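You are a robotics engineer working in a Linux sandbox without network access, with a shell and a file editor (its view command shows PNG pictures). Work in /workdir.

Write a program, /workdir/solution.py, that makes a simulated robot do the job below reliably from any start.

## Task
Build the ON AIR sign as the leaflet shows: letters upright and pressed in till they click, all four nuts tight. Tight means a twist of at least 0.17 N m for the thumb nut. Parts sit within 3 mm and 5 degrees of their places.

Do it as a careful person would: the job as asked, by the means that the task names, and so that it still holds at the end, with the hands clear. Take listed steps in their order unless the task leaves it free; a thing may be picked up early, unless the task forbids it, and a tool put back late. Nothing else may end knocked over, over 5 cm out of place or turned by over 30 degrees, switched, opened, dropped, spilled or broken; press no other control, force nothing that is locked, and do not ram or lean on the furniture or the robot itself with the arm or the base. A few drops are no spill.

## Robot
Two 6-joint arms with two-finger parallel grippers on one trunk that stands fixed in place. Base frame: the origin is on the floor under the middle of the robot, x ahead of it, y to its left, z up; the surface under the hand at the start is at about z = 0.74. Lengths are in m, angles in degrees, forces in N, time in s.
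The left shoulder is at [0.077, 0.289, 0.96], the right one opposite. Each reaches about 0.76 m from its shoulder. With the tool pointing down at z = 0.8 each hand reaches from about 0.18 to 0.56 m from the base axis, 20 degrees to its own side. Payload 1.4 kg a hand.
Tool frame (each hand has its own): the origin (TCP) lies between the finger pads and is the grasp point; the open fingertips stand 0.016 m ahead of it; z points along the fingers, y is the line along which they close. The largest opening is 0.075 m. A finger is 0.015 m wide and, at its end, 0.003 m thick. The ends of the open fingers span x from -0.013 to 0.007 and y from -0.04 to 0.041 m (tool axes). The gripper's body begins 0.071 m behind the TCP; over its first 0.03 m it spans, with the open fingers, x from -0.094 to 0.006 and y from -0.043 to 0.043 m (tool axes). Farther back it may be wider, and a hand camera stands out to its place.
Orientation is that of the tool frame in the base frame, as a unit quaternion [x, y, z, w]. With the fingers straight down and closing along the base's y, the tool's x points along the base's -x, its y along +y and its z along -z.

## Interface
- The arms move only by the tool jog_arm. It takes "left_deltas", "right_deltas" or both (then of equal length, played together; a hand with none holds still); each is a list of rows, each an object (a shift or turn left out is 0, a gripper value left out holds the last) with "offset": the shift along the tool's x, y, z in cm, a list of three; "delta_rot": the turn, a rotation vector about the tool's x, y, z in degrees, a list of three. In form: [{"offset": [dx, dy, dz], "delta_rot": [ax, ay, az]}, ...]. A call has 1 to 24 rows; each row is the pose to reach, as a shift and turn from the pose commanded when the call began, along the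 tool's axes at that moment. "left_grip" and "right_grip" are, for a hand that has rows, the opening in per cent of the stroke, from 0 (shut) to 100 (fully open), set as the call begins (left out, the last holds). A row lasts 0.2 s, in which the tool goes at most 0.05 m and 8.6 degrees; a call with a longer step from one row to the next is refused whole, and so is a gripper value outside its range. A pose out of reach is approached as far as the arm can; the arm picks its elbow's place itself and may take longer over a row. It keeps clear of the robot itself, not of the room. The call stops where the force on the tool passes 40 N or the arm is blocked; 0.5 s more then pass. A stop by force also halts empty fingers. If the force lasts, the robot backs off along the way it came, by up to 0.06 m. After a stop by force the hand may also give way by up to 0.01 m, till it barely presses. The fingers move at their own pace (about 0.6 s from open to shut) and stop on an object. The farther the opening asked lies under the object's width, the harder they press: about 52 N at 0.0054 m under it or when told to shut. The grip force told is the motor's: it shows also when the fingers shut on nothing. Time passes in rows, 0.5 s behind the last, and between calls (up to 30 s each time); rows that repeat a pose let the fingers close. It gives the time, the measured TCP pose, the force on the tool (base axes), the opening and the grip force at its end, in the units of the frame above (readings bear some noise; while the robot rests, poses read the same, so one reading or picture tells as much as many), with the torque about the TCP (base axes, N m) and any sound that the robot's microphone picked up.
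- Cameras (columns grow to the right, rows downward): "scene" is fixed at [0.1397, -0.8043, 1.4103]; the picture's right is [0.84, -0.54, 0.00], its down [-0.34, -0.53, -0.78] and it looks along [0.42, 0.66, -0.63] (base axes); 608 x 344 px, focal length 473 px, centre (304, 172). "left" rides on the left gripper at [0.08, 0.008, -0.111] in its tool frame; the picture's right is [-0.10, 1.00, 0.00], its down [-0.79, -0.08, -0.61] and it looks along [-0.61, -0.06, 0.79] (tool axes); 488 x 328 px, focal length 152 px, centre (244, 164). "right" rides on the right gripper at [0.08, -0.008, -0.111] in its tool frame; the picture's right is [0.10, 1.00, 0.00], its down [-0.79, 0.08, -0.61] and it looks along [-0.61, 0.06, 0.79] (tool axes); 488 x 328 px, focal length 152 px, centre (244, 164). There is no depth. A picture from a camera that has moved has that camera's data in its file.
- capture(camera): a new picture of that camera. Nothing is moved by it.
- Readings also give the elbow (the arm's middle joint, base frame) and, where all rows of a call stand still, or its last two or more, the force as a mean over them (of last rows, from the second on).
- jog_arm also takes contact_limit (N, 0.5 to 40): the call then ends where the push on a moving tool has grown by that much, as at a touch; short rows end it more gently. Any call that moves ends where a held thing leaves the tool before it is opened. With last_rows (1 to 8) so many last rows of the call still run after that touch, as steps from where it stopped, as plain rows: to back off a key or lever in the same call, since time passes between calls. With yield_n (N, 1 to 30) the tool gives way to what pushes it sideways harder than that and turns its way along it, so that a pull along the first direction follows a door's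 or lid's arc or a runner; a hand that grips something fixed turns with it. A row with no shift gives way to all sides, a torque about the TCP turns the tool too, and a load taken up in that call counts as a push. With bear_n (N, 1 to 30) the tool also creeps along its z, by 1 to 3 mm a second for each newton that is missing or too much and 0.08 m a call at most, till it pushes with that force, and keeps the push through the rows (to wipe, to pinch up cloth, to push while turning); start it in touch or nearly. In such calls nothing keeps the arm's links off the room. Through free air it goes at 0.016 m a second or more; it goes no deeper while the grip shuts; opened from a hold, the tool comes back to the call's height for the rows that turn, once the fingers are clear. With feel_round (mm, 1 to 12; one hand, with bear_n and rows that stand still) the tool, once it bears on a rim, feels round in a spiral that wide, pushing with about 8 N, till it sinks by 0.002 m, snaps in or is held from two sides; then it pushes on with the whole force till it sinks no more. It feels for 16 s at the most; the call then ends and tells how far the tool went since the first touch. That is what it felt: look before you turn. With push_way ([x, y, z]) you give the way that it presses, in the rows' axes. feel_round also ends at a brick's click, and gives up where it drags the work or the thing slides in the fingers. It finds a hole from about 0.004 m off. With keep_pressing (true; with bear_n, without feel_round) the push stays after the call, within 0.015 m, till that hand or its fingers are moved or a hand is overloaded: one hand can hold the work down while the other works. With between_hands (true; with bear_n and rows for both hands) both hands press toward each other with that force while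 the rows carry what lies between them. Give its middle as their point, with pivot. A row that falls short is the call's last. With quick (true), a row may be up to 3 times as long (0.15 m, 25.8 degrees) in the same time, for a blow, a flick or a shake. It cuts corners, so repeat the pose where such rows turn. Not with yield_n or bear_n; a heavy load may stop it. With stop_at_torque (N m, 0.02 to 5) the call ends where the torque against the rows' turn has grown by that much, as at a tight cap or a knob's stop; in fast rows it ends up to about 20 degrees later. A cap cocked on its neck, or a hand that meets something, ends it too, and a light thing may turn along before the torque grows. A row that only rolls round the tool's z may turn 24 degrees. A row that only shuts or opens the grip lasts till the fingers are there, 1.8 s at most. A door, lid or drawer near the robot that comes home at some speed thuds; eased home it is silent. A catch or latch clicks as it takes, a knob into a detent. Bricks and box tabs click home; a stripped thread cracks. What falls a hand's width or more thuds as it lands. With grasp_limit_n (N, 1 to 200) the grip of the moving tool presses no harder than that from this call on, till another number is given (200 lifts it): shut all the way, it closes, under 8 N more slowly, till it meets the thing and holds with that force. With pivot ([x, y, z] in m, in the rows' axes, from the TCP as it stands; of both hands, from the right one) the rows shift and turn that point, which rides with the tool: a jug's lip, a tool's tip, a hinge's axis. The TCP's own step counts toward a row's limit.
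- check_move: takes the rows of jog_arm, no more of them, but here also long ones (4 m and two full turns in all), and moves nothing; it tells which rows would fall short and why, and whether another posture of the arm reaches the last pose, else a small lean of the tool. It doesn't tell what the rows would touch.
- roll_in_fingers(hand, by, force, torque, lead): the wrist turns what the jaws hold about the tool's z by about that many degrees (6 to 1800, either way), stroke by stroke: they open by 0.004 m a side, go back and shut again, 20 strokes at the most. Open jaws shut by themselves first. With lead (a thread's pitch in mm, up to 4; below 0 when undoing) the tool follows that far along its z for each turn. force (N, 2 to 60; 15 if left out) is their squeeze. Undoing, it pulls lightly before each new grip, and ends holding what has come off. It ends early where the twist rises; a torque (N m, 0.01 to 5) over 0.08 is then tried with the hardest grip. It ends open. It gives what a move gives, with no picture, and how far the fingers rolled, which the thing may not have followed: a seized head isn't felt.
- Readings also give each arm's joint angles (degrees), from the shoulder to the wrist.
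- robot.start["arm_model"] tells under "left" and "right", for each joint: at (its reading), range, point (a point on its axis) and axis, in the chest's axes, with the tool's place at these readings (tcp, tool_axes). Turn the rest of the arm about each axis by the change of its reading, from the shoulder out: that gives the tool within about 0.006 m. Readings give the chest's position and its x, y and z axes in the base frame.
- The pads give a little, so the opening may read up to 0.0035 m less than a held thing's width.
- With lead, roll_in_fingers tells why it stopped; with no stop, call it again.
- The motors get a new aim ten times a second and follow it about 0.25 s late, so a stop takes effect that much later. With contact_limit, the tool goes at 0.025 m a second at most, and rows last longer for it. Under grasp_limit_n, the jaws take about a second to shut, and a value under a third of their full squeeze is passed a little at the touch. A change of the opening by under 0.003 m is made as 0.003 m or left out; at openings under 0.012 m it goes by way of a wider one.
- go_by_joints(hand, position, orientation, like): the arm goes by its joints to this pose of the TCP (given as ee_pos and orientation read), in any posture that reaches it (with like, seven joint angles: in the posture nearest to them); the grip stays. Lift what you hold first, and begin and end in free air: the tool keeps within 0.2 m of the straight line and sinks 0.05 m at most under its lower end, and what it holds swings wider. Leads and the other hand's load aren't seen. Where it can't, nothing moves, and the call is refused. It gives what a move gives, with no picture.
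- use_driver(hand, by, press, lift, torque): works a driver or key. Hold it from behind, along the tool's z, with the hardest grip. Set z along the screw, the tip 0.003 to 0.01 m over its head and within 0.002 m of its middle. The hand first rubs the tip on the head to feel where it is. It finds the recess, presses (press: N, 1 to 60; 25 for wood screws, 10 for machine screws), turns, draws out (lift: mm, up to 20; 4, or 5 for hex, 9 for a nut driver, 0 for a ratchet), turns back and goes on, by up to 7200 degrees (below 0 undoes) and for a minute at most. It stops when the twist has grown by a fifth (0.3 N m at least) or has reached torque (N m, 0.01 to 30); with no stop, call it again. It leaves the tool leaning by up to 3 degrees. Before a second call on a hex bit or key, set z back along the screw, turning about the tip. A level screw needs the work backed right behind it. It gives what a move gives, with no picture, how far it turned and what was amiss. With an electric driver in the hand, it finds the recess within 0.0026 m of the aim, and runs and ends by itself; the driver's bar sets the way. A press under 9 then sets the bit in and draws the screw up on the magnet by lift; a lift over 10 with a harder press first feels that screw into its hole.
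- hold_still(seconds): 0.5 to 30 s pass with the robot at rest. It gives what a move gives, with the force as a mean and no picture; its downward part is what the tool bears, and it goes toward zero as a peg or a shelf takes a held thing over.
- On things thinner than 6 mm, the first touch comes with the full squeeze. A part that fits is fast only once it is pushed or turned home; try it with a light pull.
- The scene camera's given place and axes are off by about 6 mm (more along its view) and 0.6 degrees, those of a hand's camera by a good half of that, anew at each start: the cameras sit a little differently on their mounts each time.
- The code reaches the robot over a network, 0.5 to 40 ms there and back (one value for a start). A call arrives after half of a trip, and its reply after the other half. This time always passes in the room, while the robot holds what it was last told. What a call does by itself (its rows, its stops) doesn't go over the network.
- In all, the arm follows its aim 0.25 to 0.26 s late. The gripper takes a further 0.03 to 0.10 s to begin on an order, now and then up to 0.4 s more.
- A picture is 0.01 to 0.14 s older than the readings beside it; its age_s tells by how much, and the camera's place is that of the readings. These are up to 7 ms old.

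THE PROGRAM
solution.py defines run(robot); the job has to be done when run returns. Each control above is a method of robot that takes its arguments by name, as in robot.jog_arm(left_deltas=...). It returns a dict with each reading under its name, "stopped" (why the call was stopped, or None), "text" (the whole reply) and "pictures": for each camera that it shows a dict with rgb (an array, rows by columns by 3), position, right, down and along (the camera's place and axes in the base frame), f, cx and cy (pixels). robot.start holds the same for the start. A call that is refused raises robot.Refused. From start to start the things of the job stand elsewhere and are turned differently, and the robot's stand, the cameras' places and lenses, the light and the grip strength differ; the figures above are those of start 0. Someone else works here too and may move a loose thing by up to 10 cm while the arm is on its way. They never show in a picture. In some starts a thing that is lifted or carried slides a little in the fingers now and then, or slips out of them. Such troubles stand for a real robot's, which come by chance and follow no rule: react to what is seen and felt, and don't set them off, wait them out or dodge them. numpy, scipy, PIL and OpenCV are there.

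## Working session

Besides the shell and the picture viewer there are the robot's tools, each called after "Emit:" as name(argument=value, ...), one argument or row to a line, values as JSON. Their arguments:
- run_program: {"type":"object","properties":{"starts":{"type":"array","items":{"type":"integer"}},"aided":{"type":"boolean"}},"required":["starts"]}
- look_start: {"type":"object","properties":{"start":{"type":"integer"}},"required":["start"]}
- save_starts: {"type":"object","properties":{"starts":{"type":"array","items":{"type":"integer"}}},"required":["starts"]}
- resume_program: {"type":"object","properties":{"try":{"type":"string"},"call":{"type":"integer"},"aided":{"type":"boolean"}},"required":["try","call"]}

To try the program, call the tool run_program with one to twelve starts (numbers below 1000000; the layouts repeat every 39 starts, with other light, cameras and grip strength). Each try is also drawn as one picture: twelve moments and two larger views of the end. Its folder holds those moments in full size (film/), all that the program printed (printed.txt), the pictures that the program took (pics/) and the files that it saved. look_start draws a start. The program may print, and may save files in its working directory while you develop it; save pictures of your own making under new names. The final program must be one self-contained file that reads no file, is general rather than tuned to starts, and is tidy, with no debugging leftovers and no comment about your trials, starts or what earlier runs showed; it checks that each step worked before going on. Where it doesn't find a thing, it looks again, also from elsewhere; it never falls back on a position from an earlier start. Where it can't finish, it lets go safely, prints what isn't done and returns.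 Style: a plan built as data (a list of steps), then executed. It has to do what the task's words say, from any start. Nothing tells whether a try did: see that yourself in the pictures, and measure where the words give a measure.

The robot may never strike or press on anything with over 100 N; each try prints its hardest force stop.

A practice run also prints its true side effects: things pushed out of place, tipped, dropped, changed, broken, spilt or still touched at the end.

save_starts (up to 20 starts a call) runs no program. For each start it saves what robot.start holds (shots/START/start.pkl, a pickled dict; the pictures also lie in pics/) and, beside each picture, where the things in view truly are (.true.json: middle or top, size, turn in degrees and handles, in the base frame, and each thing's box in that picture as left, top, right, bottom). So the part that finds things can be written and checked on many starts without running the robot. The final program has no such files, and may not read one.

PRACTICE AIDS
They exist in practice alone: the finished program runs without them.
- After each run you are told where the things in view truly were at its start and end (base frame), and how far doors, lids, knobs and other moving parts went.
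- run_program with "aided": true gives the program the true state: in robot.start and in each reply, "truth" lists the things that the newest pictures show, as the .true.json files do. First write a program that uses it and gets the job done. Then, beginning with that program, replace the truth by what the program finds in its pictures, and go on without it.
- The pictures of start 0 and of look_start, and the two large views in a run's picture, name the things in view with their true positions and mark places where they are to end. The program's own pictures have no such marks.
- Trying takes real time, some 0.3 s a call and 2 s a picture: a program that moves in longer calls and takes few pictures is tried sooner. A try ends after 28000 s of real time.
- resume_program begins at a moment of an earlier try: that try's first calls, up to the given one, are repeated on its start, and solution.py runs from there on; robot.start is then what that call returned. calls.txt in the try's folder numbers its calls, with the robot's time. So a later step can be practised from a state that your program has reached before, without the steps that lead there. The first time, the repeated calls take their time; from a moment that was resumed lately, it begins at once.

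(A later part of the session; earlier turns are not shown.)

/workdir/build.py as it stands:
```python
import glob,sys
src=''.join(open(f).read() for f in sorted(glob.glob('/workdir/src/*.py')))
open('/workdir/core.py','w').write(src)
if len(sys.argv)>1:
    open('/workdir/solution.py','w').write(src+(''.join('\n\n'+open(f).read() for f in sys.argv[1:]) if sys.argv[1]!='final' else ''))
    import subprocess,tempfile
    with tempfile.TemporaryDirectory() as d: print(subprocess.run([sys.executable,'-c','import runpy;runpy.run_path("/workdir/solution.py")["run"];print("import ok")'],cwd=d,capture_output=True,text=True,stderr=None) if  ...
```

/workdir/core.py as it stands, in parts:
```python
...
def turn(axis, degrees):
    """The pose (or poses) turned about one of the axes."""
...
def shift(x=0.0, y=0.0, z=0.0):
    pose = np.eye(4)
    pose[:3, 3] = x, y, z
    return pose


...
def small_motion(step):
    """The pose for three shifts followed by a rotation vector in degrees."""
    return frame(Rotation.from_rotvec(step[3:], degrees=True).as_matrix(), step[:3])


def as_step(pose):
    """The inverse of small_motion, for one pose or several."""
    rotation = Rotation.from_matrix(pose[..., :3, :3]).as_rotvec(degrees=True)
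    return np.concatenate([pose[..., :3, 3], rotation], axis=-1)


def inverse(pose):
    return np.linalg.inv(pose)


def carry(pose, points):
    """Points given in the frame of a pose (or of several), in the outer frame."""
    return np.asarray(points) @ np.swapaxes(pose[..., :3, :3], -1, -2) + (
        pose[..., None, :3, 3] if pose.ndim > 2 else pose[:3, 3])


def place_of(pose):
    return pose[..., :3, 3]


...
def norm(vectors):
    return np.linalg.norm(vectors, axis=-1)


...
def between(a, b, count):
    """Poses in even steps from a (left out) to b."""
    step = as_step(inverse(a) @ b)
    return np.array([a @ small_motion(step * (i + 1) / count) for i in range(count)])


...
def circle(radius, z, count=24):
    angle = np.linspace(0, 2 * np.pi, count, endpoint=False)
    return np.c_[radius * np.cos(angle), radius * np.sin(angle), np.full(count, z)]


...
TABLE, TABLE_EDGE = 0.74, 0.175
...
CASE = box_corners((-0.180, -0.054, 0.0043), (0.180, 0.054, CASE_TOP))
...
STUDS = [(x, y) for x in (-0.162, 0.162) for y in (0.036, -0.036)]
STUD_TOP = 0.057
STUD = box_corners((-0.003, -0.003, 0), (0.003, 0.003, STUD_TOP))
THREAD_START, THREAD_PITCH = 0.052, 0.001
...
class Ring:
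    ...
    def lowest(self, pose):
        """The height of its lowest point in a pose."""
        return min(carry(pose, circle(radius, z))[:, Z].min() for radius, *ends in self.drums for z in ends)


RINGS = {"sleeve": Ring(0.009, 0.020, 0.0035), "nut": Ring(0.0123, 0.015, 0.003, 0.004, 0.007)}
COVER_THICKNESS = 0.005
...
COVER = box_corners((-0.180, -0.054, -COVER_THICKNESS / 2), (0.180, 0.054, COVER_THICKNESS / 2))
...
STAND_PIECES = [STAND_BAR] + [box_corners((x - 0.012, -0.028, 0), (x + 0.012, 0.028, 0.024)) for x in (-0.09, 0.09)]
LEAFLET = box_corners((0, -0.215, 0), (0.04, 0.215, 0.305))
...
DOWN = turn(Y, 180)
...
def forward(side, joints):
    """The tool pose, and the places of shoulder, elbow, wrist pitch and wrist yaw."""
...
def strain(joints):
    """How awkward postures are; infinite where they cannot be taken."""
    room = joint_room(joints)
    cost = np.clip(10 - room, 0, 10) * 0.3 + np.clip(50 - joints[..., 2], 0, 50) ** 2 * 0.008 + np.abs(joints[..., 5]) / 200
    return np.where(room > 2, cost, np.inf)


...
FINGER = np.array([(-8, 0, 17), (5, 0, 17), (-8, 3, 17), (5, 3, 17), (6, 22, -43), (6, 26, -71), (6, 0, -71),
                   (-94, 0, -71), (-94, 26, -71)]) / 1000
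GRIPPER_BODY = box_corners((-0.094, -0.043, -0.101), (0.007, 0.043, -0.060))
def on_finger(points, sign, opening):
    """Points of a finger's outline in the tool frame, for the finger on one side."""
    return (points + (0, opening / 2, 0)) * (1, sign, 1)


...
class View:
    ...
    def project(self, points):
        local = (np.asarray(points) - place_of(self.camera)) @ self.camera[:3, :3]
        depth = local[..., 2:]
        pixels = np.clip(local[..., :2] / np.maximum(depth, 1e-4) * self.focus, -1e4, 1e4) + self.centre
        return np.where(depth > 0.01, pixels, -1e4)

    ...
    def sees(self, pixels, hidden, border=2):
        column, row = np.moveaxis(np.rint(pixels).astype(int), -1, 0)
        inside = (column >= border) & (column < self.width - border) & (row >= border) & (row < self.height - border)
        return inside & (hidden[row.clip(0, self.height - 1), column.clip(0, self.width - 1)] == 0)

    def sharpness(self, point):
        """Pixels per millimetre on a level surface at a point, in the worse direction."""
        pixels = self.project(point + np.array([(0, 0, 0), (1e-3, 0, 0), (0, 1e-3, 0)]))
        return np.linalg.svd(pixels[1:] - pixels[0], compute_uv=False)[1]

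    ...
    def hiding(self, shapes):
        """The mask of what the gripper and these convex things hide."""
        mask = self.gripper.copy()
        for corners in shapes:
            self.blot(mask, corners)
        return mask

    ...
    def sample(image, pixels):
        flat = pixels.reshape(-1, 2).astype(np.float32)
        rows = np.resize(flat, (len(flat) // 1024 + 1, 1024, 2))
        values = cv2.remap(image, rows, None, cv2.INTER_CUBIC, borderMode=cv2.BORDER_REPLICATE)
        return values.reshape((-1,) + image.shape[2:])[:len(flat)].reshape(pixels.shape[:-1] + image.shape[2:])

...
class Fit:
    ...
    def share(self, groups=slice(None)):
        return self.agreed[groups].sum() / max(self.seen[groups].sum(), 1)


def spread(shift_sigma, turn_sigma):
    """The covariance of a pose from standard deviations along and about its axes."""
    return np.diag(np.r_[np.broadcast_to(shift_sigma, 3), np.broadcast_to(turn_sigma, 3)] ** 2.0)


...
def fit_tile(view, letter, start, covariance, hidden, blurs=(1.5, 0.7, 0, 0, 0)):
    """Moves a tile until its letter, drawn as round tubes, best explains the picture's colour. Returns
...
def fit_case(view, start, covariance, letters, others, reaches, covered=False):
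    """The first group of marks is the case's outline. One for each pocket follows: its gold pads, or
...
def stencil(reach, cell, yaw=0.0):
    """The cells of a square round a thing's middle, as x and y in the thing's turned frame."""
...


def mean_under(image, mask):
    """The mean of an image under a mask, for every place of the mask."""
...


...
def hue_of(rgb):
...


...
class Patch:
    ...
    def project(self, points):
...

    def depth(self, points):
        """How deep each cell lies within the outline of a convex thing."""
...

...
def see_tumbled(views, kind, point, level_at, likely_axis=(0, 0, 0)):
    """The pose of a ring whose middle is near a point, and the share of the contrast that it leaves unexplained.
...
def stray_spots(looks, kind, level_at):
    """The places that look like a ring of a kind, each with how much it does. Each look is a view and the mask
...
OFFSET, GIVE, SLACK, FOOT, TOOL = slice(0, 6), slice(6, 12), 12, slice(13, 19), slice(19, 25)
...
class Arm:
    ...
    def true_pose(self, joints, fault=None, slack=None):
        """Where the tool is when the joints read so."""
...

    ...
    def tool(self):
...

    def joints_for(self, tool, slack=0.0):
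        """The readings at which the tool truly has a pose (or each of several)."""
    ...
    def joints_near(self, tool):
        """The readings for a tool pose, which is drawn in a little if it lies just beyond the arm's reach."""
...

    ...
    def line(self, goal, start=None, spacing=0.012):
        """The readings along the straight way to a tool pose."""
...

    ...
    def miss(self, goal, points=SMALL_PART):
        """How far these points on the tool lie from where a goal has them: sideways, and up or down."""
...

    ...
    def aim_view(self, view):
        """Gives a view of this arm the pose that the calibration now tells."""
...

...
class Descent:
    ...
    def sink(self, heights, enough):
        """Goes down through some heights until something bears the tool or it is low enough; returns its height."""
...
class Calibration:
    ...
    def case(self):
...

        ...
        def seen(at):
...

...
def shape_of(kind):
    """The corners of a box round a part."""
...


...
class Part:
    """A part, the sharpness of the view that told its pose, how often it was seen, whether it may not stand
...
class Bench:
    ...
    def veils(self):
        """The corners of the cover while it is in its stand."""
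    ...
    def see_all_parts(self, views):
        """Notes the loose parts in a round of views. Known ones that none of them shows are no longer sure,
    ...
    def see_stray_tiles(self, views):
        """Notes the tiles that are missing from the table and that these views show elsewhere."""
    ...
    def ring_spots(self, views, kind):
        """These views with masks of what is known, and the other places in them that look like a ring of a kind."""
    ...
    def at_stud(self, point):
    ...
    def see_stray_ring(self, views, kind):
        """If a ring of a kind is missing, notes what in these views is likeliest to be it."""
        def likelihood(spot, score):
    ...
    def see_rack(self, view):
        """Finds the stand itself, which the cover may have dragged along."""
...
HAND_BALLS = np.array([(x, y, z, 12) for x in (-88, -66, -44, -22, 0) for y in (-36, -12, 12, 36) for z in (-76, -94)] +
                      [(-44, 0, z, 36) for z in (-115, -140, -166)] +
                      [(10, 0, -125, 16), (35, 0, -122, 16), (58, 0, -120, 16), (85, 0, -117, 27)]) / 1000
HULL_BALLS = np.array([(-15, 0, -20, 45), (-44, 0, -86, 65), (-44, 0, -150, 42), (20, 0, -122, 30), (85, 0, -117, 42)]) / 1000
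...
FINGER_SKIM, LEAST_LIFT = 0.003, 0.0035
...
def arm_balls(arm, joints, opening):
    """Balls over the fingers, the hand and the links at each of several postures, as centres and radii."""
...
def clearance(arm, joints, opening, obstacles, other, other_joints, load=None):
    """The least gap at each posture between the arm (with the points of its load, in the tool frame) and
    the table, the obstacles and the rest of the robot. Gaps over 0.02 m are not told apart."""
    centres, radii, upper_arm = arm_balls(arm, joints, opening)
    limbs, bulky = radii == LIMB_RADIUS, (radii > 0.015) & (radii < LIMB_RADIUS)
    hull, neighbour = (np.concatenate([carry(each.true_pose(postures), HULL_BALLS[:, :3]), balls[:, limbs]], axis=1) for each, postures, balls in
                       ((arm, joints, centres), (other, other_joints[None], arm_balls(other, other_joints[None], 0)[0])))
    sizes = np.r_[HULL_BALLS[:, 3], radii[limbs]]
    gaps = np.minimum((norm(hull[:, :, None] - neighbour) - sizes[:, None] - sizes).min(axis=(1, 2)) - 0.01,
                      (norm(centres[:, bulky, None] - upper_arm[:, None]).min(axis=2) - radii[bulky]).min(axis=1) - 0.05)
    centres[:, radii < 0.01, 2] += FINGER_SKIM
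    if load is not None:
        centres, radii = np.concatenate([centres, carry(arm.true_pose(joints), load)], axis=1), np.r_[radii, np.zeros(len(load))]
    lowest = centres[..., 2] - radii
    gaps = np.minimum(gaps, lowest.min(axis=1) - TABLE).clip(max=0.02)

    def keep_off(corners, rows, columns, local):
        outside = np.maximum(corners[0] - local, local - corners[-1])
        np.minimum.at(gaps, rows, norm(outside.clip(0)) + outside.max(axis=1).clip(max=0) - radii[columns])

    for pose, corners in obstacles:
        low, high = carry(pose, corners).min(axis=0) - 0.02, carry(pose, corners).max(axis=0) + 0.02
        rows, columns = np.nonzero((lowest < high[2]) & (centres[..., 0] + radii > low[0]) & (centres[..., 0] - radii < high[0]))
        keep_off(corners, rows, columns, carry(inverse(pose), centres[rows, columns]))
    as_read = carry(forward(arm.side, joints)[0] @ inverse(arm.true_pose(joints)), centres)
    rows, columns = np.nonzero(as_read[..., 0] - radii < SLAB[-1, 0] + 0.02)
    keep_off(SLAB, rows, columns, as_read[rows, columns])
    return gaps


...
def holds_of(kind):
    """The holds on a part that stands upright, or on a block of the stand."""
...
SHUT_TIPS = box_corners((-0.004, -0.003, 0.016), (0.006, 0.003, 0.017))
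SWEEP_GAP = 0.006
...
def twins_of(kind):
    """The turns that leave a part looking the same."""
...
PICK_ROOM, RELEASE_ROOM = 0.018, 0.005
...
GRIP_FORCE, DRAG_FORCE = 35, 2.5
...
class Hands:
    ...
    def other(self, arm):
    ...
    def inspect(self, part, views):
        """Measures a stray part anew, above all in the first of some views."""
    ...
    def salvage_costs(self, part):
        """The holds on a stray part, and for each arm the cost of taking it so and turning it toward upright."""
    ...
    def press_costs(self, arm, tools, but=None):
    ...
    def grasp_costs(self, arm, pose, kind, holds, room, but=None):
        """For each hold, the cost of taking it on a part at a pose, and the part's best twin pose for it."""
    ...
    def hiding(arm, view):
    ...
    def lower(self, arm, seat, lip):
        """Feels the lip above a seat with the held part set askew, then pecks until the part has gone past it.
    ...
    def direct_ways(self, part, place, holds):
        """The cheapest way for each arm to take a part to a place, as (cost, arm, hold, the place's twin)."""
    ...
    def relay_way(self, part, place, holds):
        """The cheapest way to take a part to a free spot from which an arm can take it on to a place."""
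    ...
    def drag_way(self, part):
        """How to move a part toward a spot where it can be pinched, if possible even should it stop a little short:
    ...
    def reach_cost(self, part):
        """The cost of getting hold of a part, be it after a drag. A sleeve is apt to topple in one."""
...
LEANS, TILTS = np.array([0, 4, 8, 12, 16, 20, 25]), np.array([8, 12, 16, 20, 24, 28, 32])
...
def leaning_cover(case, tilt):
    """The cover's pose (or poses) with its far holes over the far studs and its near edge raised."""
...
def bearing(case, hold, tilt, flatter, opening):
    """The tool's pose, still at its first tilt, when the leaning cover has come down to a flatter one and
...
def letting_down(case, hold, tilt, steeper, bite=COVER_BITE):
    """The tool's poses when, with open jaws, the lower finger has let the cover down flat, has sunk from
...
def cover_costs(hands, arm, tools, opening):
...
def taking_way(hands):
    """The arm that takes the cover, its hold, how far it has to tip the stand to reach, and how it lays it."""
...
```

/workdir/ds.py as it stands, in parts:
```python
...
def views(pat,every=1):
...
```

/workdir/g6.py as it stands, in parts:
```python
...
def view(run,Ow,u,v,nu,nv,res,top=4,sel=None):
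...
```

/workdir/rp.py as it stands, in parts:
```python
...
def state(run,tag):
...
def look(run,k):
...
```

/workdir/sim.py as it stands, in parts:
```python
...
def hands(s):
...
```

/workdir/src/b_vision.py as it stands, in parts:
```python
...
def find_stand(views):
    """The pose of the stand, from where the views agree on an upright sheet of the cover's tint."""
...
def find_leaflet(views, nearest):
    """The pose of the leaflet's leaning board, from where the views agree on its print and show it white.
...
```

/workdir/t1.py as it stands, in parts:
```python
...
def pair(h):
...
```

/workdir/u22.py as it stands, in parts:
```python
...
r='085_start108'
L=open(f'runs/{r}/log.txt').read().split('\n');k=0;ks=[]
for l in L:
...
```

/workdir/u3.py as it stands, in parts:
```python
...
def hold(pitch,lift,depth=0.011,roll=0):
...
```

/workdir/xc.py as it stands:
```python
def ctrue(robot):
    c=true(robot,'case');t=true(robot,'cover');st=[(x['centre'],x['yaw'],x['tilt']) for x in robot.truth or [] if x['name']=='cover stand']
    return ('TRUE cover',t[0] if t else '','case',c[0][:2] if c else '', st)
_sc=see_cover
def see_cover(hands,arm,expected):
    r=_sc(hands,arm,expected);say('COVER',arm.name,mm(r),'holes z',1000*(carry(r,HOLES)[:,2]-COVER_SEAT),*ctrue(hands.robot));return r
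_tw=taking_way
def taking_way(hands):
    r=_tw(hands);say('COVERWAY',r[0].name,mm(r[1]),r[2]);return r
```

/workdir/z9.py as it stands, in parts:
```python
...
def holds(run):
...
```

```bash
cd /workdir && cat > wrap.py <<'EOF'
"""Wraps long lines of src/*.py at 120 columns; the syntax tree stays the same."""
import ast,glob,io,re,sys,textwrap,tokenize
W=120
def docstrings(src):
    L=src.split('\n')
    docs=[n.body[0] for n in ast.walk(ast.parse(src)) if isinstance(n,(ast.FunctionDef,ast.ClassDef)) and ast.get_docstring(n)]
    for d in sorted(docs,key=lambda d:-d.lineno):
        part=L[d.lineno-1:d.end_lineno]
        if max(map(len,part))>W:
            ind=' '*d.col_offset
            L[d.lineno-1:d.end_lineno]=textwrap.wrap(' '.join(p.strip() for p in part),W-2,initial_indent=ind,subsequent_indent=ind,break_on_hyphens=False)
    return '\n'.join(L)
def breaks(src):
    """per line: (col, depth, indent, rank)"""
    out={};stack=[];prev=None;infor=[]
    for t in tokenize.generate_tokens(io.StringIO(src).readline):
        if t.type in (tokenize.NL,tokenize.NEWLINE,tokenize.COMMENT,tokenize.INDENT,tokenize.DEDENT): prev=None;continue
        if prev and stack and prev.end[0]==t.start[0] and t.start[1]>prev.end[1]:
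            rank={'for':0}.get(t.string,None)
            if rank is None and t.string in('if','else'): rank=1.5
            if rank is None and prev.string==',' and not (stack[-1][1]): rank=1
            if rank is None and prev.string in('or','and'): rank=2
            if rank is None and prev.string in('+','-') : rank=3
            if rank is None and prev.string in('*','/','&','@'): rank=4.5
            if rank is not None: out.setdefault(t.start[0],[]).append((t.start[1],len(stack),stack[-1][0],rank))
        if stack and t.string in('for','lambda'): stack[-1][1]=True
        if stack and t.string in('in',':'): stack[-1][1]=False
        if t.string in '([{' and t.string: stack.append([t.end[1],False])
        if t.string in ')]}' and t.string: stack.pop()
        prev=t
    return out
def strip(t):
    for n in ast.walk(t):
        if isinstance(n,ast.Constant) and isinstance(n.value,str): n.value=' '.join(n.value.split())
    return ast.dump(t)
for f in sorted(glob.glob('src/*.py')):
    old=open(f).read();src=docstrings(old);L=src.split('\n');B=breaks(src);new=[]
    for i,l in enumerate(L,1):
        if len(l)>W:
            c=[(2*d+r+abs(col-0.62*len(l))/18+ind/30,col,ind) for col,d,ind,r in B.get(i,[]) if col<=W and ind+len(l)-col<=W and col>ind+12]
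            if c:
                _,col,ind=min(c);pair=[l[:col].rstrip(),' '*ind+l[col:]];new+=pair
                print('\n'.join(pair));continue
            print('!!',f,l)
        new.append(l)
    new='\n'.join(new);assert strip(ast.parse(old))==strip(ast.parse(new))
    if len(sys.argv)>1: open(f,'w').write(new)
EOF
python3 wrap.py 2>&1 | tail -170
```

```text
    pixel = norm(place_of(start - view.camera)) * np.sqrt(norm(np.cross(rays[0, 1] - rays[0, 0],
                                                                        rays[1, 0] - rays[0, 0])))
        layers = np.dstack([tubes, shading, drawn(gaps - 0.3 * pixel, blur) - tubes,
                            drawn(gaps, blur + 0.5) - tubes, seen])[use]
        slopes = shares[0] * np.array([(drawn(gaps_at(pose @ small_motion(step)), blur) - tubes)[use]
                                       for step in np.diag(probes)]).T / probes
        top, foot = ((eye - at)[:2] + rays[..., :2] * (z - (eye - at)[2]) / rays[..., 2:]
                     for z in (ring.height, ring.waist))
    top, ground = (pixels[view.sees(pixels, view.gripper)]
                   for pixels in (view.project(carry(case, ring)) for ring in (top, ground)))
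    worse, better = sorted(fits, key=lambda fit: fit.agreed[1:].sum()
                           if like is None else fit.pose[:3, X] @ like[:3, X])
            pose = fit_tile(view, letter, guess, covariance,
                            hidden) if matches.max() > 0.5 and view.sharpness(place_of(guess)) > 0.22 else None
    sectors = [(near > 0.005) & (near < 0.009) & (stencil(0.009, plan.cell, yaw)[0] > 0.005)
               for yaw in range(0, 360, 60)]
    guesses = [(plan.pose(index), False)
               for index in spots if bright[tuple(index)] > 0.25] + [(pose, True) for pose in expected]
            if is_ring(kind, painting, known) and all(flat_gap(painting.pose, other) > 1.5 * ring.radius
                                                      for _, other in found):
        score = mean_under(sheet, (y < 0.004) &
                           (x < 0.18)) - 0.4 * mean_under(sheet, (y < 0.004) & (np.abs(x - 0.2) < 0.02))
    steps = itertools.product(np.linspace(-0.2, 0.2, 101), np.linspace(-play, play, 21),
                              np.linspace(-375, 375, 11) * play)
    scores = ((view.sample(wooden.astype(np.float32), pixels) - 0.6) *
              view.sees(pixels, view.hiding(others))).mean(axis=1)
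            pixels = view.project(carry(pose, np.stack(np.broadcast_arrays(0, across, heights[:, None]),
                                                       axis=-1))).astype(np.float32)
        details = seen * np.clip([cv2.GaussianBlur(layer, (0, 0), 1.2) - cv2.GaussianBlur(layer, (0, 0), 4)
                                  for layer in layers], -0.1, 0.1)
        self.cells, self.rgb = self.CELLS[seen], ndimage.gaussian_filter(view.sample(view.rgb, pixels),
                                                                         (1000 * blur,) * 2 + (0,))[seen]
        return ((self.DIRECTIONS @ self.project(points).T).max(axis=1, keepdims=True).astype(np.float32) -
                self.reaches).min(axis=0)
            body, top = special.ndtr(depth / blur), special.ndtr(self.depth(ends[int(eye > low)]) /
                                                                 blur) * (not low < eye < high)
!! src/b_vision2.py             face, wall, shadow = face * (1 - body) + top, wall * (1 - body) + body - top, np.maximum(shadow, special.ndtr(depth / 0.005))
        strips, ground = special.softmax(-(across[:, None] - np.linspace(-0.9, 0.9, 7)) ** 2 / 0.06,
                                         axis=1), 1 - face - wall
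        return np.c_[bore, face - bore, 0.3 * sheen, 0.2 * shadow * ground,
                     wall[:, None] * strips, ground[:, None] * self.sectors]
    guesses = [(lean, shift(*point) @ turn(Z, yaw) @ turn(Y, lean)) for lean in leans
               for yaw in range(0, 360, 45 if lean % 180 else 360)]
            fits.append((unexplained * (1.4 if lean % 90 else 1) * (0.6 if middle[:3, 2] @ likely_axis > 0.8 else 1),
                         lean, middle))
!! src/b_vision2.py             weight = view.sees(plan.pixels, hidden) * (view.camera[2, 3] - plan.points[..., 2]) ** 2 / norm(plan.points - place_of(view.camera)) ** 4
        return (np.abs(hue_of(rgb) - 43) < 16) & (np.ptp(rgb, axis=2) > np.minimum(0.45 * rgb.max(axis=2),
                                                                                   0.25).clip(0.12))
    around = np.sort([mean_under(alike, (np.abs(radius - 0.021) < 0.005) &
                                 (stencil(0.026, 0.002, yaw)[0] > 0.9 * radius))
!! src/c_arm.py         return foot @ small_motion(fault[FOOT]) @ inverse(foot) @ forward(self.side, bent)[0] @ small_motion(fault[TOOL])
        return self.joints_for(between(start, goal, 1 + int(max(norm(step[:3]) / spacing, norm(step[3:]) / 6))),
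                               self.slack)
            if (self.arm.miss(self.pose(height, self.rock),
                              self.points) < np.array(tolerance) * (1 + 0.15 * attempt)).all():
        slopes = as_step(inverse(case) @ np.array([seen(state + probe)
                                                   for probe in np.diag(self.probes)])).T / self.probes
        return [np.sqrt(error @ np.linalg.solve(scatter + slide, error))
                for slide in (0, spread((0.1, 0.1, 0), (0, 0, 30)))]
            level[(np.abs((spots - pose[:2, 3]) @
                          pose[:2, :2]) < corners[-1, :2]).all(axis=-1)] = pose[2, 3] + corners[-1, 2]
        others = list(hiding) + [carry(self.case @ part.pose, shape_of(part.kind))
                                 for part in self.fitted if part.kind in RINGS]
            fit = max((fit_case(view, self.calibration.case @ shift(*by), doubt,
                                self.letters, others, (12, 8, 5, 3, 2, 1.5), covered)
                       for by in np.vstack([np.zeros(3), circle(0.004, 0, 4), circle(0.012, 0, 4)])),
                      key=lambda fit: fit.agreed.sum())
            slight = norm(carry(fit.pose, CASE) - carry(self.calibration.case,
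                                                        CASE)).max() < 0.015 and fit.share() > 0.85
            for kind, pose in find_tiles(view, [letter for letter in POCKETS if letter not in sure],
                                         view.gripper, True):
                strays.setdefault(kind, []).append(Part(kind, pose, view.sharpness(place_of(pose)),
                                                        2, astray=True, doubtful=True))
        shapes = [carry(pose, shape_of(other))
                  for other, pose in rings] + [carry(self.case @ shift(*xy), STUD * (2, 2, 1)) for xy in STUDS]
        shapes += [carry(self.rack, piece)
                   for piece in STAND_PIECES] + [carry(self.leaflet @ shift(z=0.04), LEAFLET[:4])]
        return looks, [(spot, score)
                       for spot, score in stray_spots(looks, kind, self.level_at) if right < spot[Y] < left]
            return score - min(3 * way, 0.5) - sum(weight for decoy, weight in self.decoys[kind]
                                                   if norm((spot - decoy)[:2]) < 0.018)
            pose, unexplained = see_tumbled(sorted(plain, key=lambda view: -view.sharpness(spot))[:2],
                                            kind, spot, self.level_at)
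            strays += [(likelihood(spot, score) - unexplained,
                        stray)] * (pose is not None and not self.at_stud(stray.middle))
        agreed, pose = max((self.fit_stand(views, start) for start in starts if start is not None),
                           key=lambda fit: fit[0], default=(0, None))
        others = [carry(self.case, CASE)] + self.veils() + ([] if self.cover is None
                                                            else [carry(self.case @ self.cover, COVER)])
HULL_BALLS = np.array([(-15, 0, -20, 45), (-44, 0, -86, 65), (-44, 0, -150, 42),
                       (20, 0, -122, 30), (85, 0, -117, 42)]) / 1000
    hand = np.vstack([np.c_[on_finger(FINGER_BALLS[:, :3], sign, opening), FINGER_BALLS[:, 3]]
                      for sign in (-1, 1)] + [HAND_BALLS])
    hull, neighbour = (np.concatenate([carry(each.true_pose(postures), HULL_BALLS[:, :3]), balls[:, limbs]], axis=1)
                       for each, postures, balls in
                       ((arm, joints, centres),
                        (other, other_joints[None], arm_balls(other, other_joints[None], 0)[0])))
                      (norm(centres[:, bulky, None] - upper_arm[:, None]).min(axis=2) - radii[bulky]).min(axis=1) -
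                      0.05)
        centres, radii = np.concatenate([centres, carry(arm.true_pose(joints), load)],
                                        axis=1), np.r_[radii, np.zeros(len(load))]
        rows, columns = np.nonzero((lowest < high[2]) & (centres[..., 0] + radii > low[0]) &
                                   (centres[..., 0] - radii < high[0]))
        sides = [(90, 0.024),
                 (270, 0.024)] if kind == "block" else [(0, 0.052), (180, 0.052), (90, 0.042), (270, 0.042)]
        foot = shift(x, y, ring.lowest(pose) + LEAST_LIFT -
                     hold.lift) @ turn(Z, yaw + np.degrees(np.arctan2(axis[Y], axis[X])))
    tools = turn(Z, heading) @ turn(Y, -tilt) @ turn(Z, roll) @ DOWN @ shift(-0.006 - SWEEP_GAP - RINGS[kind].radius,
                                                                             0, -0.006)
            fit = self.mishaps and strain(joints) < 3 and (self.bench.leaflet is None or
                                                           self.gaps(arm, joints[None], STROKE)[0] > 0.018)
                path = arm.line(shift(z=TABLE - carry(arm.tool @ arm.load.pose,
                                                      shape_of(arm.load.kind))[:, 2].min()) @ arm.tool)
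            pose, unexplained = see_tumbled(views, part.kind, part.middle,
                                            self.bench.level_at, part.pose[:3, Z] * (not part.doubtful))
            pose, unexplained = fit_tile(views[0], part.kind, part.pose, spread(0.008, 8),
                                         views[0].gripper, (3, 2, 1.2, 0.6, 0, 0, 0)), 0
        return holds, np.array([self.hold_costs(arm, part.pose[None], holds, PICK_ROOM, part)[:, 0] + rests
                                for arm in self.arms])
        if part.kind in POCKETS or any(flat_gap(pose, seen) < 0.006
                                       for _, seen in find_rings(view, part.kind, view.gripper, [pose])):
        places = (np.array([shift(*spot, TABLE) for spot in np.vstack([spots[:15], spots[15:400:8]])])[:, None] @
                  twins_of("nut")).reshape(-1, 4, 4)
!! src/f_hands.py             effort = costs + 10 * norm(places[:, :2, 3] - arm.tool[:2, 3]) + np.abs(arm.joints_for(places @ settings[pitch]) - arm.joints).max(axis=1) / 90
        places = itertools.product(x + np.array([-0.12, -0.06, 0, 0.06]),
                                   y * arm.side + np.array([-0.05, 0.03, 0.11, 0.19, 0.27]),
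        costs, widths = 0.5 * np.minimum(strain(arm.joints_for(shift(z=0.03) @ tools)),
                                         6), np.array([hold.width for hold in holds])
                costs = costs[useful] + self.grasp_costs(arm, part.pose, part.kind,
                                                         [holds[i] for i in useful], PICK_ROOM, part)[0]
        giver, taker = (min(self.arms, key=lambda arm: norm((place_of(pose) - foot_of(arm.side))[:2]))
                        for pose in (part.pose, place))
        effort = (30 * (reaches - 0.43).clip(0) + 30 *
                  (0.25 - reaches).clip(0)).sum(axis=0) + norm(spots - part.pose[:2, 3]) + norm(spots - place[:2, 3])
                along_way[free] = self.press_costs(arm, np.array([shift(*tip) for tip in tips[free]]) @ tools[index],
                                                   part)
            return any(self.grasp_costs(each, shift(*by) @ part.pose, part.kind,
                                        holds_of(part.kind), PICK_ROOM + 0.012, part)[0].min() < 3
        for way in sorted(((cost, arm, *rest) for arm in self.arms for cost, *rest in self.drags(arm, part)),
                          key=lambda way: way[0]):
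        cost, *way = min(ways.values(), key=lambda way: norm(place_of(part.pose) + way[3] - feet).min(),
                         default=[np.inf])
        lift, gap, force = (carry(tool, SHUT_TIPS)[:, Z].min(), SWEEP_GAP,
                            0) if part.kind in RINGS else (0, 0, DRAG_FORCE)
        path = np.array([arm.joints] + [arm.joints_near(pose)
                                        for pose in between(start, end, 1 + int(norm(by) / 0.012))])
        cost = min(self.grasp_costs(arm, part.pose, part.kind, holds_of(part.kind), PICK_ROOM, part)[0].min()
                   for arm in self.arms)
            (cost, arm, hold, twin), part = min(((self.direct_ways(part, place, holds), part)
                                                 for part in parts), key=lambda pair: pair[0][0])
        if (norm((np.abs(balls) - COVER[-1]).clip(0)) -
            HAND_BALLS[:, 3]).min() > 0.004 and pose[1, 3] > COVER[0, 1] - 0.002:
    lean = cover_costs(hands, arm, leaning_cover(case, TILTS)[:, None] @ holds,
                       COVER_THICKNESS) + (TILTS[:, None] / 16) ** 3
            ways.append((costs[best], arm, holds[useful[best]],
                         LEANS[take[:, useful[best]].argmin()], (tilts[best], steepers[best])))
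    hand = [carry(other.tool, shape)
            for shape in [on_finger(FINGER, sign, other.opening) for sign in (-1, 1)] + [GRIPPER_BODY]]
        swept += [np.vstack([edge + way, blocks + pull + push])
                  for way, push in zip(np.linspace(pull, by, 12), np.linspace(0, pushed, 12))]
    wedged, (flat, sunk, out) = bearing(bench.case, hold, tilt, flatter,
                                        wedge), letting_down(bench.case, hold, tilt, steeper, bite)
    tools[:, :3, 3] += edge - (0, 0, depth) - np.outer(np.where(tips[..., 2] < depth + 0.002,
                                                                tips @ ahead, -1).max(axis=1) + 0.009, ahead)
        costs = [hands.hold_costs(arm, cheeks, holds, PICK_ROOM, None).ravel() + strain(arm.joints_for(back @ tools))
                 for arm in hands.arms]
    costs = [hands.press_costs(arm, shift(*point) @ PRESSES) + PRESS_TILTS / 8 + 20 * norm(point - foot_of(arm.side))
             for arm in hands.arms]
        if hands.lower(arm, seat, STUD_TOP - THREAD_START).sink((-0.008, -0.011),
                                                                past_thread_start) < past_thread_start:
```

```bash
cd /workdir && cat > e2.py <<'EOF'
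import re,glob
files={f:open(f).read() for f in glob.glob('src/*.py')}
def rep(start,new,n=1):
    """replaces the n lines beginning with the line that starts so; `new` is indented like it"""
    hits=[(f,i) for f,s in files.items() for i,l in enumerate(s.split('\n')) if l.strip().startswith(start)]
    assert len(hits)==1,(start,hits)
    f,i=hits[0];L=files[f].split('\n');ind=re.match(' *',L[i]).group()
    L[i:i+n]=[ind+l if l else l for l in new.split('\n')];files[f]='\n'.join(L)
rep('pixel = norm(place_of(start - view.camera))','''solid_angle = norm(np.cross(rays[0, 1] - rays[0, 0], rays[1, 0] - rays[0, 0]))
pixel = norm(place_of(start - view.camera)) * np.sqrt(solid_angle)''')
rep('worse, better = sorted(fits','''worse, better = sorted(
    fits, key=lambda fit: fit.agreed[1:].sum() if like is None else fit.pose[:3, X] @ like[:3, X])''')
rep('pose = fit_tile(view, letter, guess','''likely = matches.max() > 0.5 and view.sharpness(place_of(guess)) > 0.22
pose = fit_tile(view, letter, guess, covariance, hidden) if likely else None''')
rep('guesses = [(plan.pose(index), False)','''guesses = [(plan.pose(index), False) for index in spots if bright[tuple(index)] > 0.25]
guesses += [(pose, True) for pose in expected]''')
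rep('score = mean_under(sheet, (y < 0.004)','''beyond_ends = mean_under(sheet, (y < 0.004) & (np.abs(x - 0.2) < 0.02))
score = mean_under(sheet, (y < 0.004) & (x < 0.18)) - 0.4 * beyond_ends''')
rep('scores = ((view.sample(wooden','''seen = view.sees(pixels, view.hiding(others))
scores = ((view.sample(wooden.astype(np.float32), pixels) - 0.6) * seen).mean(axis=1)''')
rep('pixels = view.project(carry(pose, np.stack(np.broadcast_arrays','''grid = np.stack(np.broadcast_arrays(0, across, heights[:, None]), axis=-1)
pixels = view.project(carry(pose, grid)).astype(np.float32)''')
rep('self.cells, self.rgb = self.CELLS[seen]','''self.cells = self.CELLS[seen]
self.rgb = ndimage.gaussian_filter(view.sample(view.rgb, pixels), (1000 * blur,) * 2 + (0,))[seen]''')
rep('return ((self.DIRECTIONS @ self.project','''extents = (self.DIRECTIONS @ self.project(points).T).max(axis=1, keepdims=True)
return (extents.astype(np.float32) - self.reaches).min(axis=0)''')
rep('body, top = special.ndtr(depth / blur)','''body = special.ndtr(depth / blur)
top = special.ndtr(self.depth(ends[int(eye > low)]) / blur) * (not low < eye < high)''')
rep('face, wall, shadow = face * (1 - body)','''face, wall = face * (1 - body) + top, wall * (1 - body) + body - top
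shadow = np.maximum(shadow, special.ndtr(depth / 0.005))''')
rep('strips, ground = special.softmax','''strips = special.softmax(-(across[:, None] - np.linspace(-0.9, 0.9, 7)) ** 2 / 0.06, axis=1)
ground = 1 - face - wall''')
rep('weight = view.sees(plan.pixels, hidden) *','''drop, distance = view.camera[2, 3] - plan.points[..., 2], norm(plan.points - place_of(view.camera))
weight = view.sees(plan.pixels, hidden) * drop ** 2 / distance ** 4''')
rep('return (np.abs(hue_of(rgb) - 43)','''vivid = np.ptp(rgb, axis=2) > np.minimum(0.45 * rgb.max(axis=2), 0.25).clip(0.12)
return vivid & (np.abs(hue_of(rgb) - 43) < 16)''')
rep('around = np.sort([mean_under(alike','''rim = np.abs(radius - 0.021) < 0.005
around = np.sort([mean_under(alike, rim & (stencil(0.026, 0.002, yaw)[0] > 0.9 * radius))''')
rep('return foot @ small_motion(fault[FOOT])','''misplaced = foot @ small_motion(fault[FOOT]) @ inverse(foot)
return misplaced @ forward(self.side, bent)[0] @ small_motion(fault[TOOL])''')
rep('return self.joints_for(between(start, goal','''count = 1 + int(max(norm(step[:3]) / spacing, norm(step[3:]) / 6))
return self.joints_for(between(start, goal, count), self.slack)''')
rep('if (self.arm.miss(self.pose(height','''miss = self.arm.miss(self.pose(height, self.rock), self.points)
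if (miss < np.array(tolerance) * (1 + 0.15 * attempt)).all():''')
rep('slopes = as_step(inverse(case) @ np.array([seen(','''probed = np.array([seen(state + probe) for probe in np.diag(self.probes)])
slopes = as_step(inverse(case) @ probed).T / self.probes''')
rep('level[(np.abs((spots','''over = (np.abs((spots - pose[:2, 3]) @ pose[:2, :2]) < corners[-1, :2]).all(axis=-1)
level[over] = pose[2, 3] + corners[-1, 2]''')
rep('fit = max((fit_case(view, self.calibration.case @ shift(*by)','''steps = np.vstack([np.zeros(3), circle(0.004, 0, 4), circle(0.012, 0, 4)])
fit = max((fit_case(view, self.calibration.case @ shift(*by), doubt, self.letters, others,
                    (12, 8, 5, 3, 2, 1.5), covered) for by in steps), key=lambda fit: fit.agreed.sum())''',2)
rep('slight = norm(carry(fit.pose, CASE)','''moved = norm(carry(fit.pose, CASE) - carry(self.calibration.case, CASE)).max()
slight = moved < 0.015 and fit.share() > 0.85''')
rep('strays.setdefault(kind, [])','''stray = Part(kind, pose, view.sharpness(place_of(pose)), 2, astray=True, doubtful=True)
strays.setdefault(kind, []).append(stray)''')
rep('shapes = [carry(pose, shape_of(other))','''shapes = [carry(pose, shape_of(other)) for other, pose in rings]
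shapes += [carry(self.case @ shift(*xy), STUD * (2, 2, 1)) for xy in STUDS]''')
rep('shapes += [carry(self.rack, piece)','''shapes += [carry(self.rack, piece) for piece in STAND_PIECES]
shapes += [carry(self.leaflet @ shift(z=0.04), LEAFLET[:4])]''')
rep('return looks, [(spot, score)','''spots = stray_spots(looks, kind, self.level_at)
return looks, [(spot, score) for spot, score in spots if right < spot[Y] < left]''')
rep('return score - min(3 * way','''fooled = sum(weight for decoy, weight in self.decoys[kind] if norm((spot - decoy)[:2]) < 0.018)
return score - min(3 * way, 0.5) - fooled''')
rep('strays += [(likelihood(spot','''if pose is not None and not self.at_stud(stray.middle):
    strays.append((likelihood(spot, score) - unexplained, stray))''')
rep('others = [carry(self.case, CASE)] + self.veils()','''others = [carry(self.case, CASE)] + self.veils()
others += [] if self.cover is None else [carry(self.case @ self.cover, COVER)]''')
rep('hull, neighbour = (np.concatenate','''other_centres = arm_balls(other, other_joints[None], 0)[0]
hull, neighbour = (np.concatenate([carry(each.true_pose(postures), HULL_BALLS[:, :3]), balls[:, limbs]], axis=1)
                   for each, postures, balls in ((arm, joints, centres), (other, other_joints[None], other_centres)))''',2)
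rep('gaps = np.minimum((norm(hull','''to_other = (norm(hull[:, :, None] - neighbour) - sizes[:, None] - sizes).min(axis=(1, 2)) - 0.01
to_itself = (norm(centres[:, bulky, None] - upper_arm[:, None]).min(axis=2) - radii[bulky]).min(axis=1) - 0.05
gaps = np.minimum(to_other, to_itself)''',2)
rep('centres, radii = np.concatenate([centres, carry(arm','''centres = np.concatenate([centres, carry(arm.true_pose(joints), load)], axis=1)
radii = np.r_[radii, np.zeros(len(load))]''')
rep('sides = [(90, 0.024), (270, 0.024)] if kind','''@@''')
s=files['src/e_route.py'];assert '    else:\n        @@\n' in s
files['src/e_route.py']=s.replace('    else:\n        @@\n','''    elif kind == "block":
        sides = [(90, 0.024), (270, 0.024)]
    else:
        sides = [(0, 0.052), (180, 0.052), (90, 0.042), (270, 0.042)]
''')
rep('foot = shift(x, y, ring.lowest','''heading = yaw + np.degrees(np.arctan2(axis[Y], axis[X]))
foot = shift(x, y, ring.lowest(pose) + LEAST_LIFT - hold.lift) @ turn(Z, heading)''')
rep('tools = turn(Z, heading) @ turn(Y, -tilt) @ turn(Z, roll) @ DOWN @ shift(-0.006','''beside = shift(-0.006 - SWEEP_GAP - RINGS[kind].radius, 0, -0.006)
tools = turn(Z, heading) @ turn(Y, -tilt) @ turn(Z, roll) @ DOWN @ beside''')
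rep('path = arm.line(shift(z=TABLE - carry','''lowest = carry(arm.tool @ arm.load.pose, shape_of(arm.load.kind))[:, 2].min()
path = arm.line(shift(z=TABLE - lowest) @ arm.tool)''')
rep('pose, unexplained = see_tumbled(views, part.kind','''likely_axis = part.pose[:3, Z] * (not part.doubtful)
pose, unexplained = see_tumbled(views, part.kind, part.middle, self.bench.level_at, likely_axis)''')
rep('pose, unexplained = fit_tile(views[0]','''blurs, unexplained = (3, 2, 1.2, 0.6, 0, 0, 0), 0
pose = fit_tile(views[0], part.kind, part.pose, spread(0.008, 8), views[0].gripper, blurs)''')
rep('places = (np.array([shift(*spot, TABLE)','''places = np.array([shift(*spot, TABLE) for spot in np.vstack([spots[:15], spots[15:400:8]])])
places = (places[:, None] @ twins_of("nut")).reshape(-1, 4, 4)''')
rep('effort = costs + 10 * norm(places','''swing = np.abs(arm.joints_for(places @ settings[pitch]) - arm.joints).max(axis=1)
effort = costs + 10 * norm(places[:, :2, 3] - arm.tool[:2, 3]) + swing / 90''')
rep('costs, widths = 0.5 * np.minimum(strain','''costs = 0.5 * np.minimum(strain(arm.joints_for(shift(z=0.03) @ tools)), 6)
widths = np.array([hold.width for hold in holds])''')
rep('costs = costs[useful] + self.grasp_costs','''taking = self.grasp_costs(arm, part.pose, part.kind, [holds[i] for i in useful], PICK_ROOM, part)[0]
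costs = costs[useful] + taking''')
rep('effort = (30 * (reaches - 0.43)','''effort = (30 * (reaches - 0.43).clip(0) + 30 * (0.25 - reaches).clip(0)).sum(axis=0)
effort = effort + norm(spots - part.pose[:2, 3]) + norm(spots - place[:2, 3])''')
rep('along_way[free] = self.press_costs','''passed = np.array([shift(*tip) for tip in tips[free]])
along_way[free] = self.press_costs(arm, passed @ tools[index], part)''')
rep('return any(self.grasp_costs(each','''pose, holds = shift(*by) @ part.pose, holds_of(part.kind)
return any(self.grasp_costs(each, pose, part.kind, holds, PICK_ROOM + 0.012, part)[0].min() < 3''')
rep('lift, gap, force = (carry(tool','''lift, gap, force = 0, 0, DRAG_FORCE
if part.kind in RINGS:
    lift, gap, force = carry(tool, SHUT_TIPS)[:, Z].min(), SWEEP_GAP, 0''')
rep('path = np.array([arm.joints] + [arm.joints_near','''poses = between(start, end, 1 + int(norm(by) / 0.012))
path = np.array([arm.joints] + [arm.joints_near(pose) for pose in poses])''')
rep('(cost, arm, hold, twin), part = min(','''ways = [(self.direct_ways(part, place, holds), part) for part in parts]
(cost, arm, hold, twin), part = min(ways, key=lambda pair: pair[0][0])''')
rep('if (norm((np.abs(balls) - COVER[-1])','''gap = (norm((np.abs(balls) - COVER[-1]).clip(0)) - HAND_BALLS[:, 3]).min()
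if gap > 0.004 and pose[1, 3] > COVER[0, 1] - 0.002:''')
rep('lean = cover_costs(hands, arm, leaning_cover','''lean = cover_costs(hands, arm, leaning_cover(case, TILTS)[:, None] @ holds, COVER_THICKNESS)
lean += (TILTS[:, None] / 16) ** 3''')
rep('hand = [carry(other.tool, shape)','''shapes = [on_finger(FINGER, sign, other.opening) for sign in (-1, 1)] + [GRIPPER_BODY]
hand = [carry(other.tool, shape) for shape in shapes]''')
rep('wedged, (flat, sunk, out) = bearing','''wedged = bearing(bench.case, hold, tilt, flatter, wedge)
flat, sunk, out = letting_down(bench.case, hold, tilt, steeper, bite)''')
rep('tools[:, :3, 3] += edge - (0, 0, depth)','''foremost = np.where(tips[..., 2] < depth + 0.002, tips @ ahead, -1).max(axis=1)
tools[:, :3, 3] += edge - (0, 0, depth) - np.outer(foremost + 0.009, ahead)''')
rep('if hands.lower(arm, seat, STUD_TOP - THREAD_START).sink','''descent = hands.lower(arm, seat, STUD_TOP - THREAD_START)
if descent.sink((-0.008, -0.011), past_thread_start) < past_thread_start:''')
for f,s in files.items(): open(f,'w').write(s)
EOF
python3 e2.py && python3 wrap.py go 2>&1 | grep '!!'; python3 build.py; awk 'length>120' core.py; wc -l core.py; python3 - <<'EOF'
import ast,glob,difflib
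def U(f):
    t=ast.parse(open(f).read())
    for n in ast.walk(t):
        if isinstance(n,ast.Constant) and isinstance(n.value,str): n.value=' '.join(n.value.split())
    return t
def fns(t): return {n.name+str(i):n for i,n in enumerate(x for x in ast.walk(t) if isinstance(x,ast.FunctionDef))}
# new local names must not shadow names that the function used before, nor globals
G={n.id for f in glob.glob('/workdir/src/*.py') for s in U(f).body for n in ast.walk(s) if isinstance(s,ast.Assign) and isinstance(n,ast.Name) and isinstance(n.ctx,ast.Store)}|{s.name for f in glob.glob('/workdir/src/*.py') for s in U(f).body if hasattr(s,'name')}
import collections
for f in sorted(glob.glob('/workdir/src/*.py')):
    A,B=fns(U(f.replace('src','src_088'))),fns(U(f))
    for k in B:
        st=lambda n:collections.Counter(x.id for x in ast.walk(n) if isinstance(x,ast.Name) and isinstance(x.ctx,ast.Store))
        old={x.id for x in ast.walk(A[k]) if isinstance(x,ast.Name)}|{a.arg for a in ast.walk(A[k]) if isinstance(a,ast.arg)}
        more=[n for n in st(B[k])-st(A[k]) if n in old or n in G]
        if more: print(k,more)
EOF
```

```text
3008 core.py
find_rings20 ['guesses']
see_stray_tiles17 ['stray']
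ring_spots18 ['shapes']
see_rack23 ['others']
holds_of4 ['sides']
set_aside20 ['places']
relay_way46 ['effort']
drag49 ['lift', 'gap', 'force']
laying_ways7 ['lean']
```

```bash
cd /workdir && cat src_088/*.py > core_old.py && cat > u26.py <<'EOF'
import sys,importlib,pickle
mod=importlib.import_module(sys.argv[1]);sys.modules['core']=mod
from rp import *
out=[]
def put(n,x):
    out.append((n,np.nan_to_num(np.array(x,float),posinf=1e9)))
r='088_start198'
import os,re
rs=sorted(int(f[1:-4]) for f in os.listdir(f'runs/{r}/ck') if re.match(r'r\d+',f))
caps=[(int(m[0]),int(m[1])) for m in re.findall(r'#(\d+) capture (\d+)',open(f'runs/{r}/log.txt').read())]
ks=[k for c,k in caps if c>rs[0]][:12]
h=state(r,ks[-1]);b=h.bench;views=[look(r,k)[2] for k in ks]
looks,spots=b.ring_spots(views,'nut');put('spots',[np.r_[s,c] for s,c in spots])
put('spots2',[np.r_[s,c] for s,c in b.ring_spots(views,'sleeve')[1]])
b.loose=b.loose[1:];b.see_stray_ring(views,'nut');put('stray',[p.pose for p in b.loose])
p=[p for p in b.loose if p.astray][0];put('salv',h.salvage_costs(p)[1]);h.inspect(p,sorted(views,key=lambda v:-v.sharpness(p.middle))[:2]);put('insp',p.pose)
b.see_rack(views[3]);put('rack',b.stand)
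h=state('088_start205','s3');p=[p for p in h.bench.loose if p.kind=='A'][0];put('drag',h.drag_way(p)[3]);put('rc',h.reach_cost(p))
p=[p for p in h.bench.loose if p.kind=='nut'][0];put('dragn',h.drag_way(p)[0]);put('relay',h.relay_way(p,h.bench.case@shift(*STUDS[0],0.05),holds_of('nut'))[0])
put('take',taking_way(h)[1])
views=[look('088_start205',k)[2] for k in range(1,19)];[h.arms[i>8].aim_view(v) for i,v in enumerate(views)]
put('stand',find_stand(views));put('leaf',find_leaflet(views,0.55));h.bench.loose=[];h.bench.see_all_parts(views);put('parts',[p.pose for p in h.bench.loose])
h.bench.loose=[];h.bench.see_stray_tiles(views);put('st',[p.pose for p in h.bench.loose])
pickle.dump(out,open(f'v/{sys.argv[1]}.pkl','wb'))
EOF
(python3 u26.py core 2>&1 | tail -4) & (python3 u26.py core_old 2>&1 | tail -4); wait; python3 - <<'EOF'
import pickle,numpy as np
a,b=(pickle.load(open(f'/workdir/v/{n}.pkl','rb')) for n in ('core','core_old'))
for (n,x),(m,y) in zip(a,b): print(n,x.shape,x.shape==y.shape and (np.abs(x-y).max() if x.size else 0),end='; ')
EOF
```

```text
                                                                            ~~~~~~~~~^^^^^^^^^^^^^^^^^^^^^^^^^^^^^^^^^^^^^^^^^^^^^^^^^^^^^^^^^
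  File "/workdir/core.py", line 2012, in inspect
    raise Setback(f"the fallen {part.kind} is not where it was")
core.Setback: the fallen nut is not where it was
                                                                            ~~~~~~~~~^^^^^^^^^^^^^^^^^^^^^^^^^^^^^^^^^^^^^^^^^^^^^^^^^^^^^^^^^
  File "/workdir/core_old.py", line 1946, in inspect
    raise Setback(f"the fallen {part.kind} is not where it was")
core_old.Setback: the fallen nut is not where it wasTraceback (most recent call last):
  File "<stdin>", line 2, in <module>
  File "<stdin>", line 2, in <genexpr>
FileNotFoundError: [Errno 2] No such file or directory: '/workdir/v/core.pkl'
```

```bash
cd /workdir && sed -i "s/;h.inspect(p,sorted(views,key=lambda v:-v.sharpness(p.middle))\[:2\]);put('insp',p.pose)/\ntry: h.inspect(p,sorted(views,key=lambda v:-v.sharpness(p.middle))[:2])\nexcept Setback: pass\nput('insp',p.pose)/" u26.py; (python3 u26.py core 2>&1 | tail -4) & (python3 u26.py core_old 2>&1 | tail -4); wait; python3 - <<'EOF'
import pickle,numpy as np
a,b=(pickle.load(open(f'/workdir/v/{n}.pkl','rb')) for n in ('core','core_old'))
for (n,x),(m,y) in zip(a,b): print(n,x.shape,x.shape==y.shape and (np.abs(x-y).max() if x.size else 0),end='; ')
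EOF
```

```text
spots (1, 4) 0.0; spots2 (60, 4) 0.0; stray (3, 4, 4) 0.0; salv (2, 360) 0.0; insp (4, 4) 0.0; rack (4, 4) 0.0; drag (3,) 0.0; rc () 0.0; dragn () 0.0; relay () 0.0; take (4, 4) 0.0; stand (4, 4) 0.0; leaf (4, 4) 0.0; parts (11, 4, 4) 0.0; st (1, 4, 4) 0.0; 
```

```bash
cd /workdir && python3 build.py dev.py xc.py xr.py && rm -rf src_089 && cp -r src src_089 && cp solution.py sol_089.py
```

```text
import ok
```

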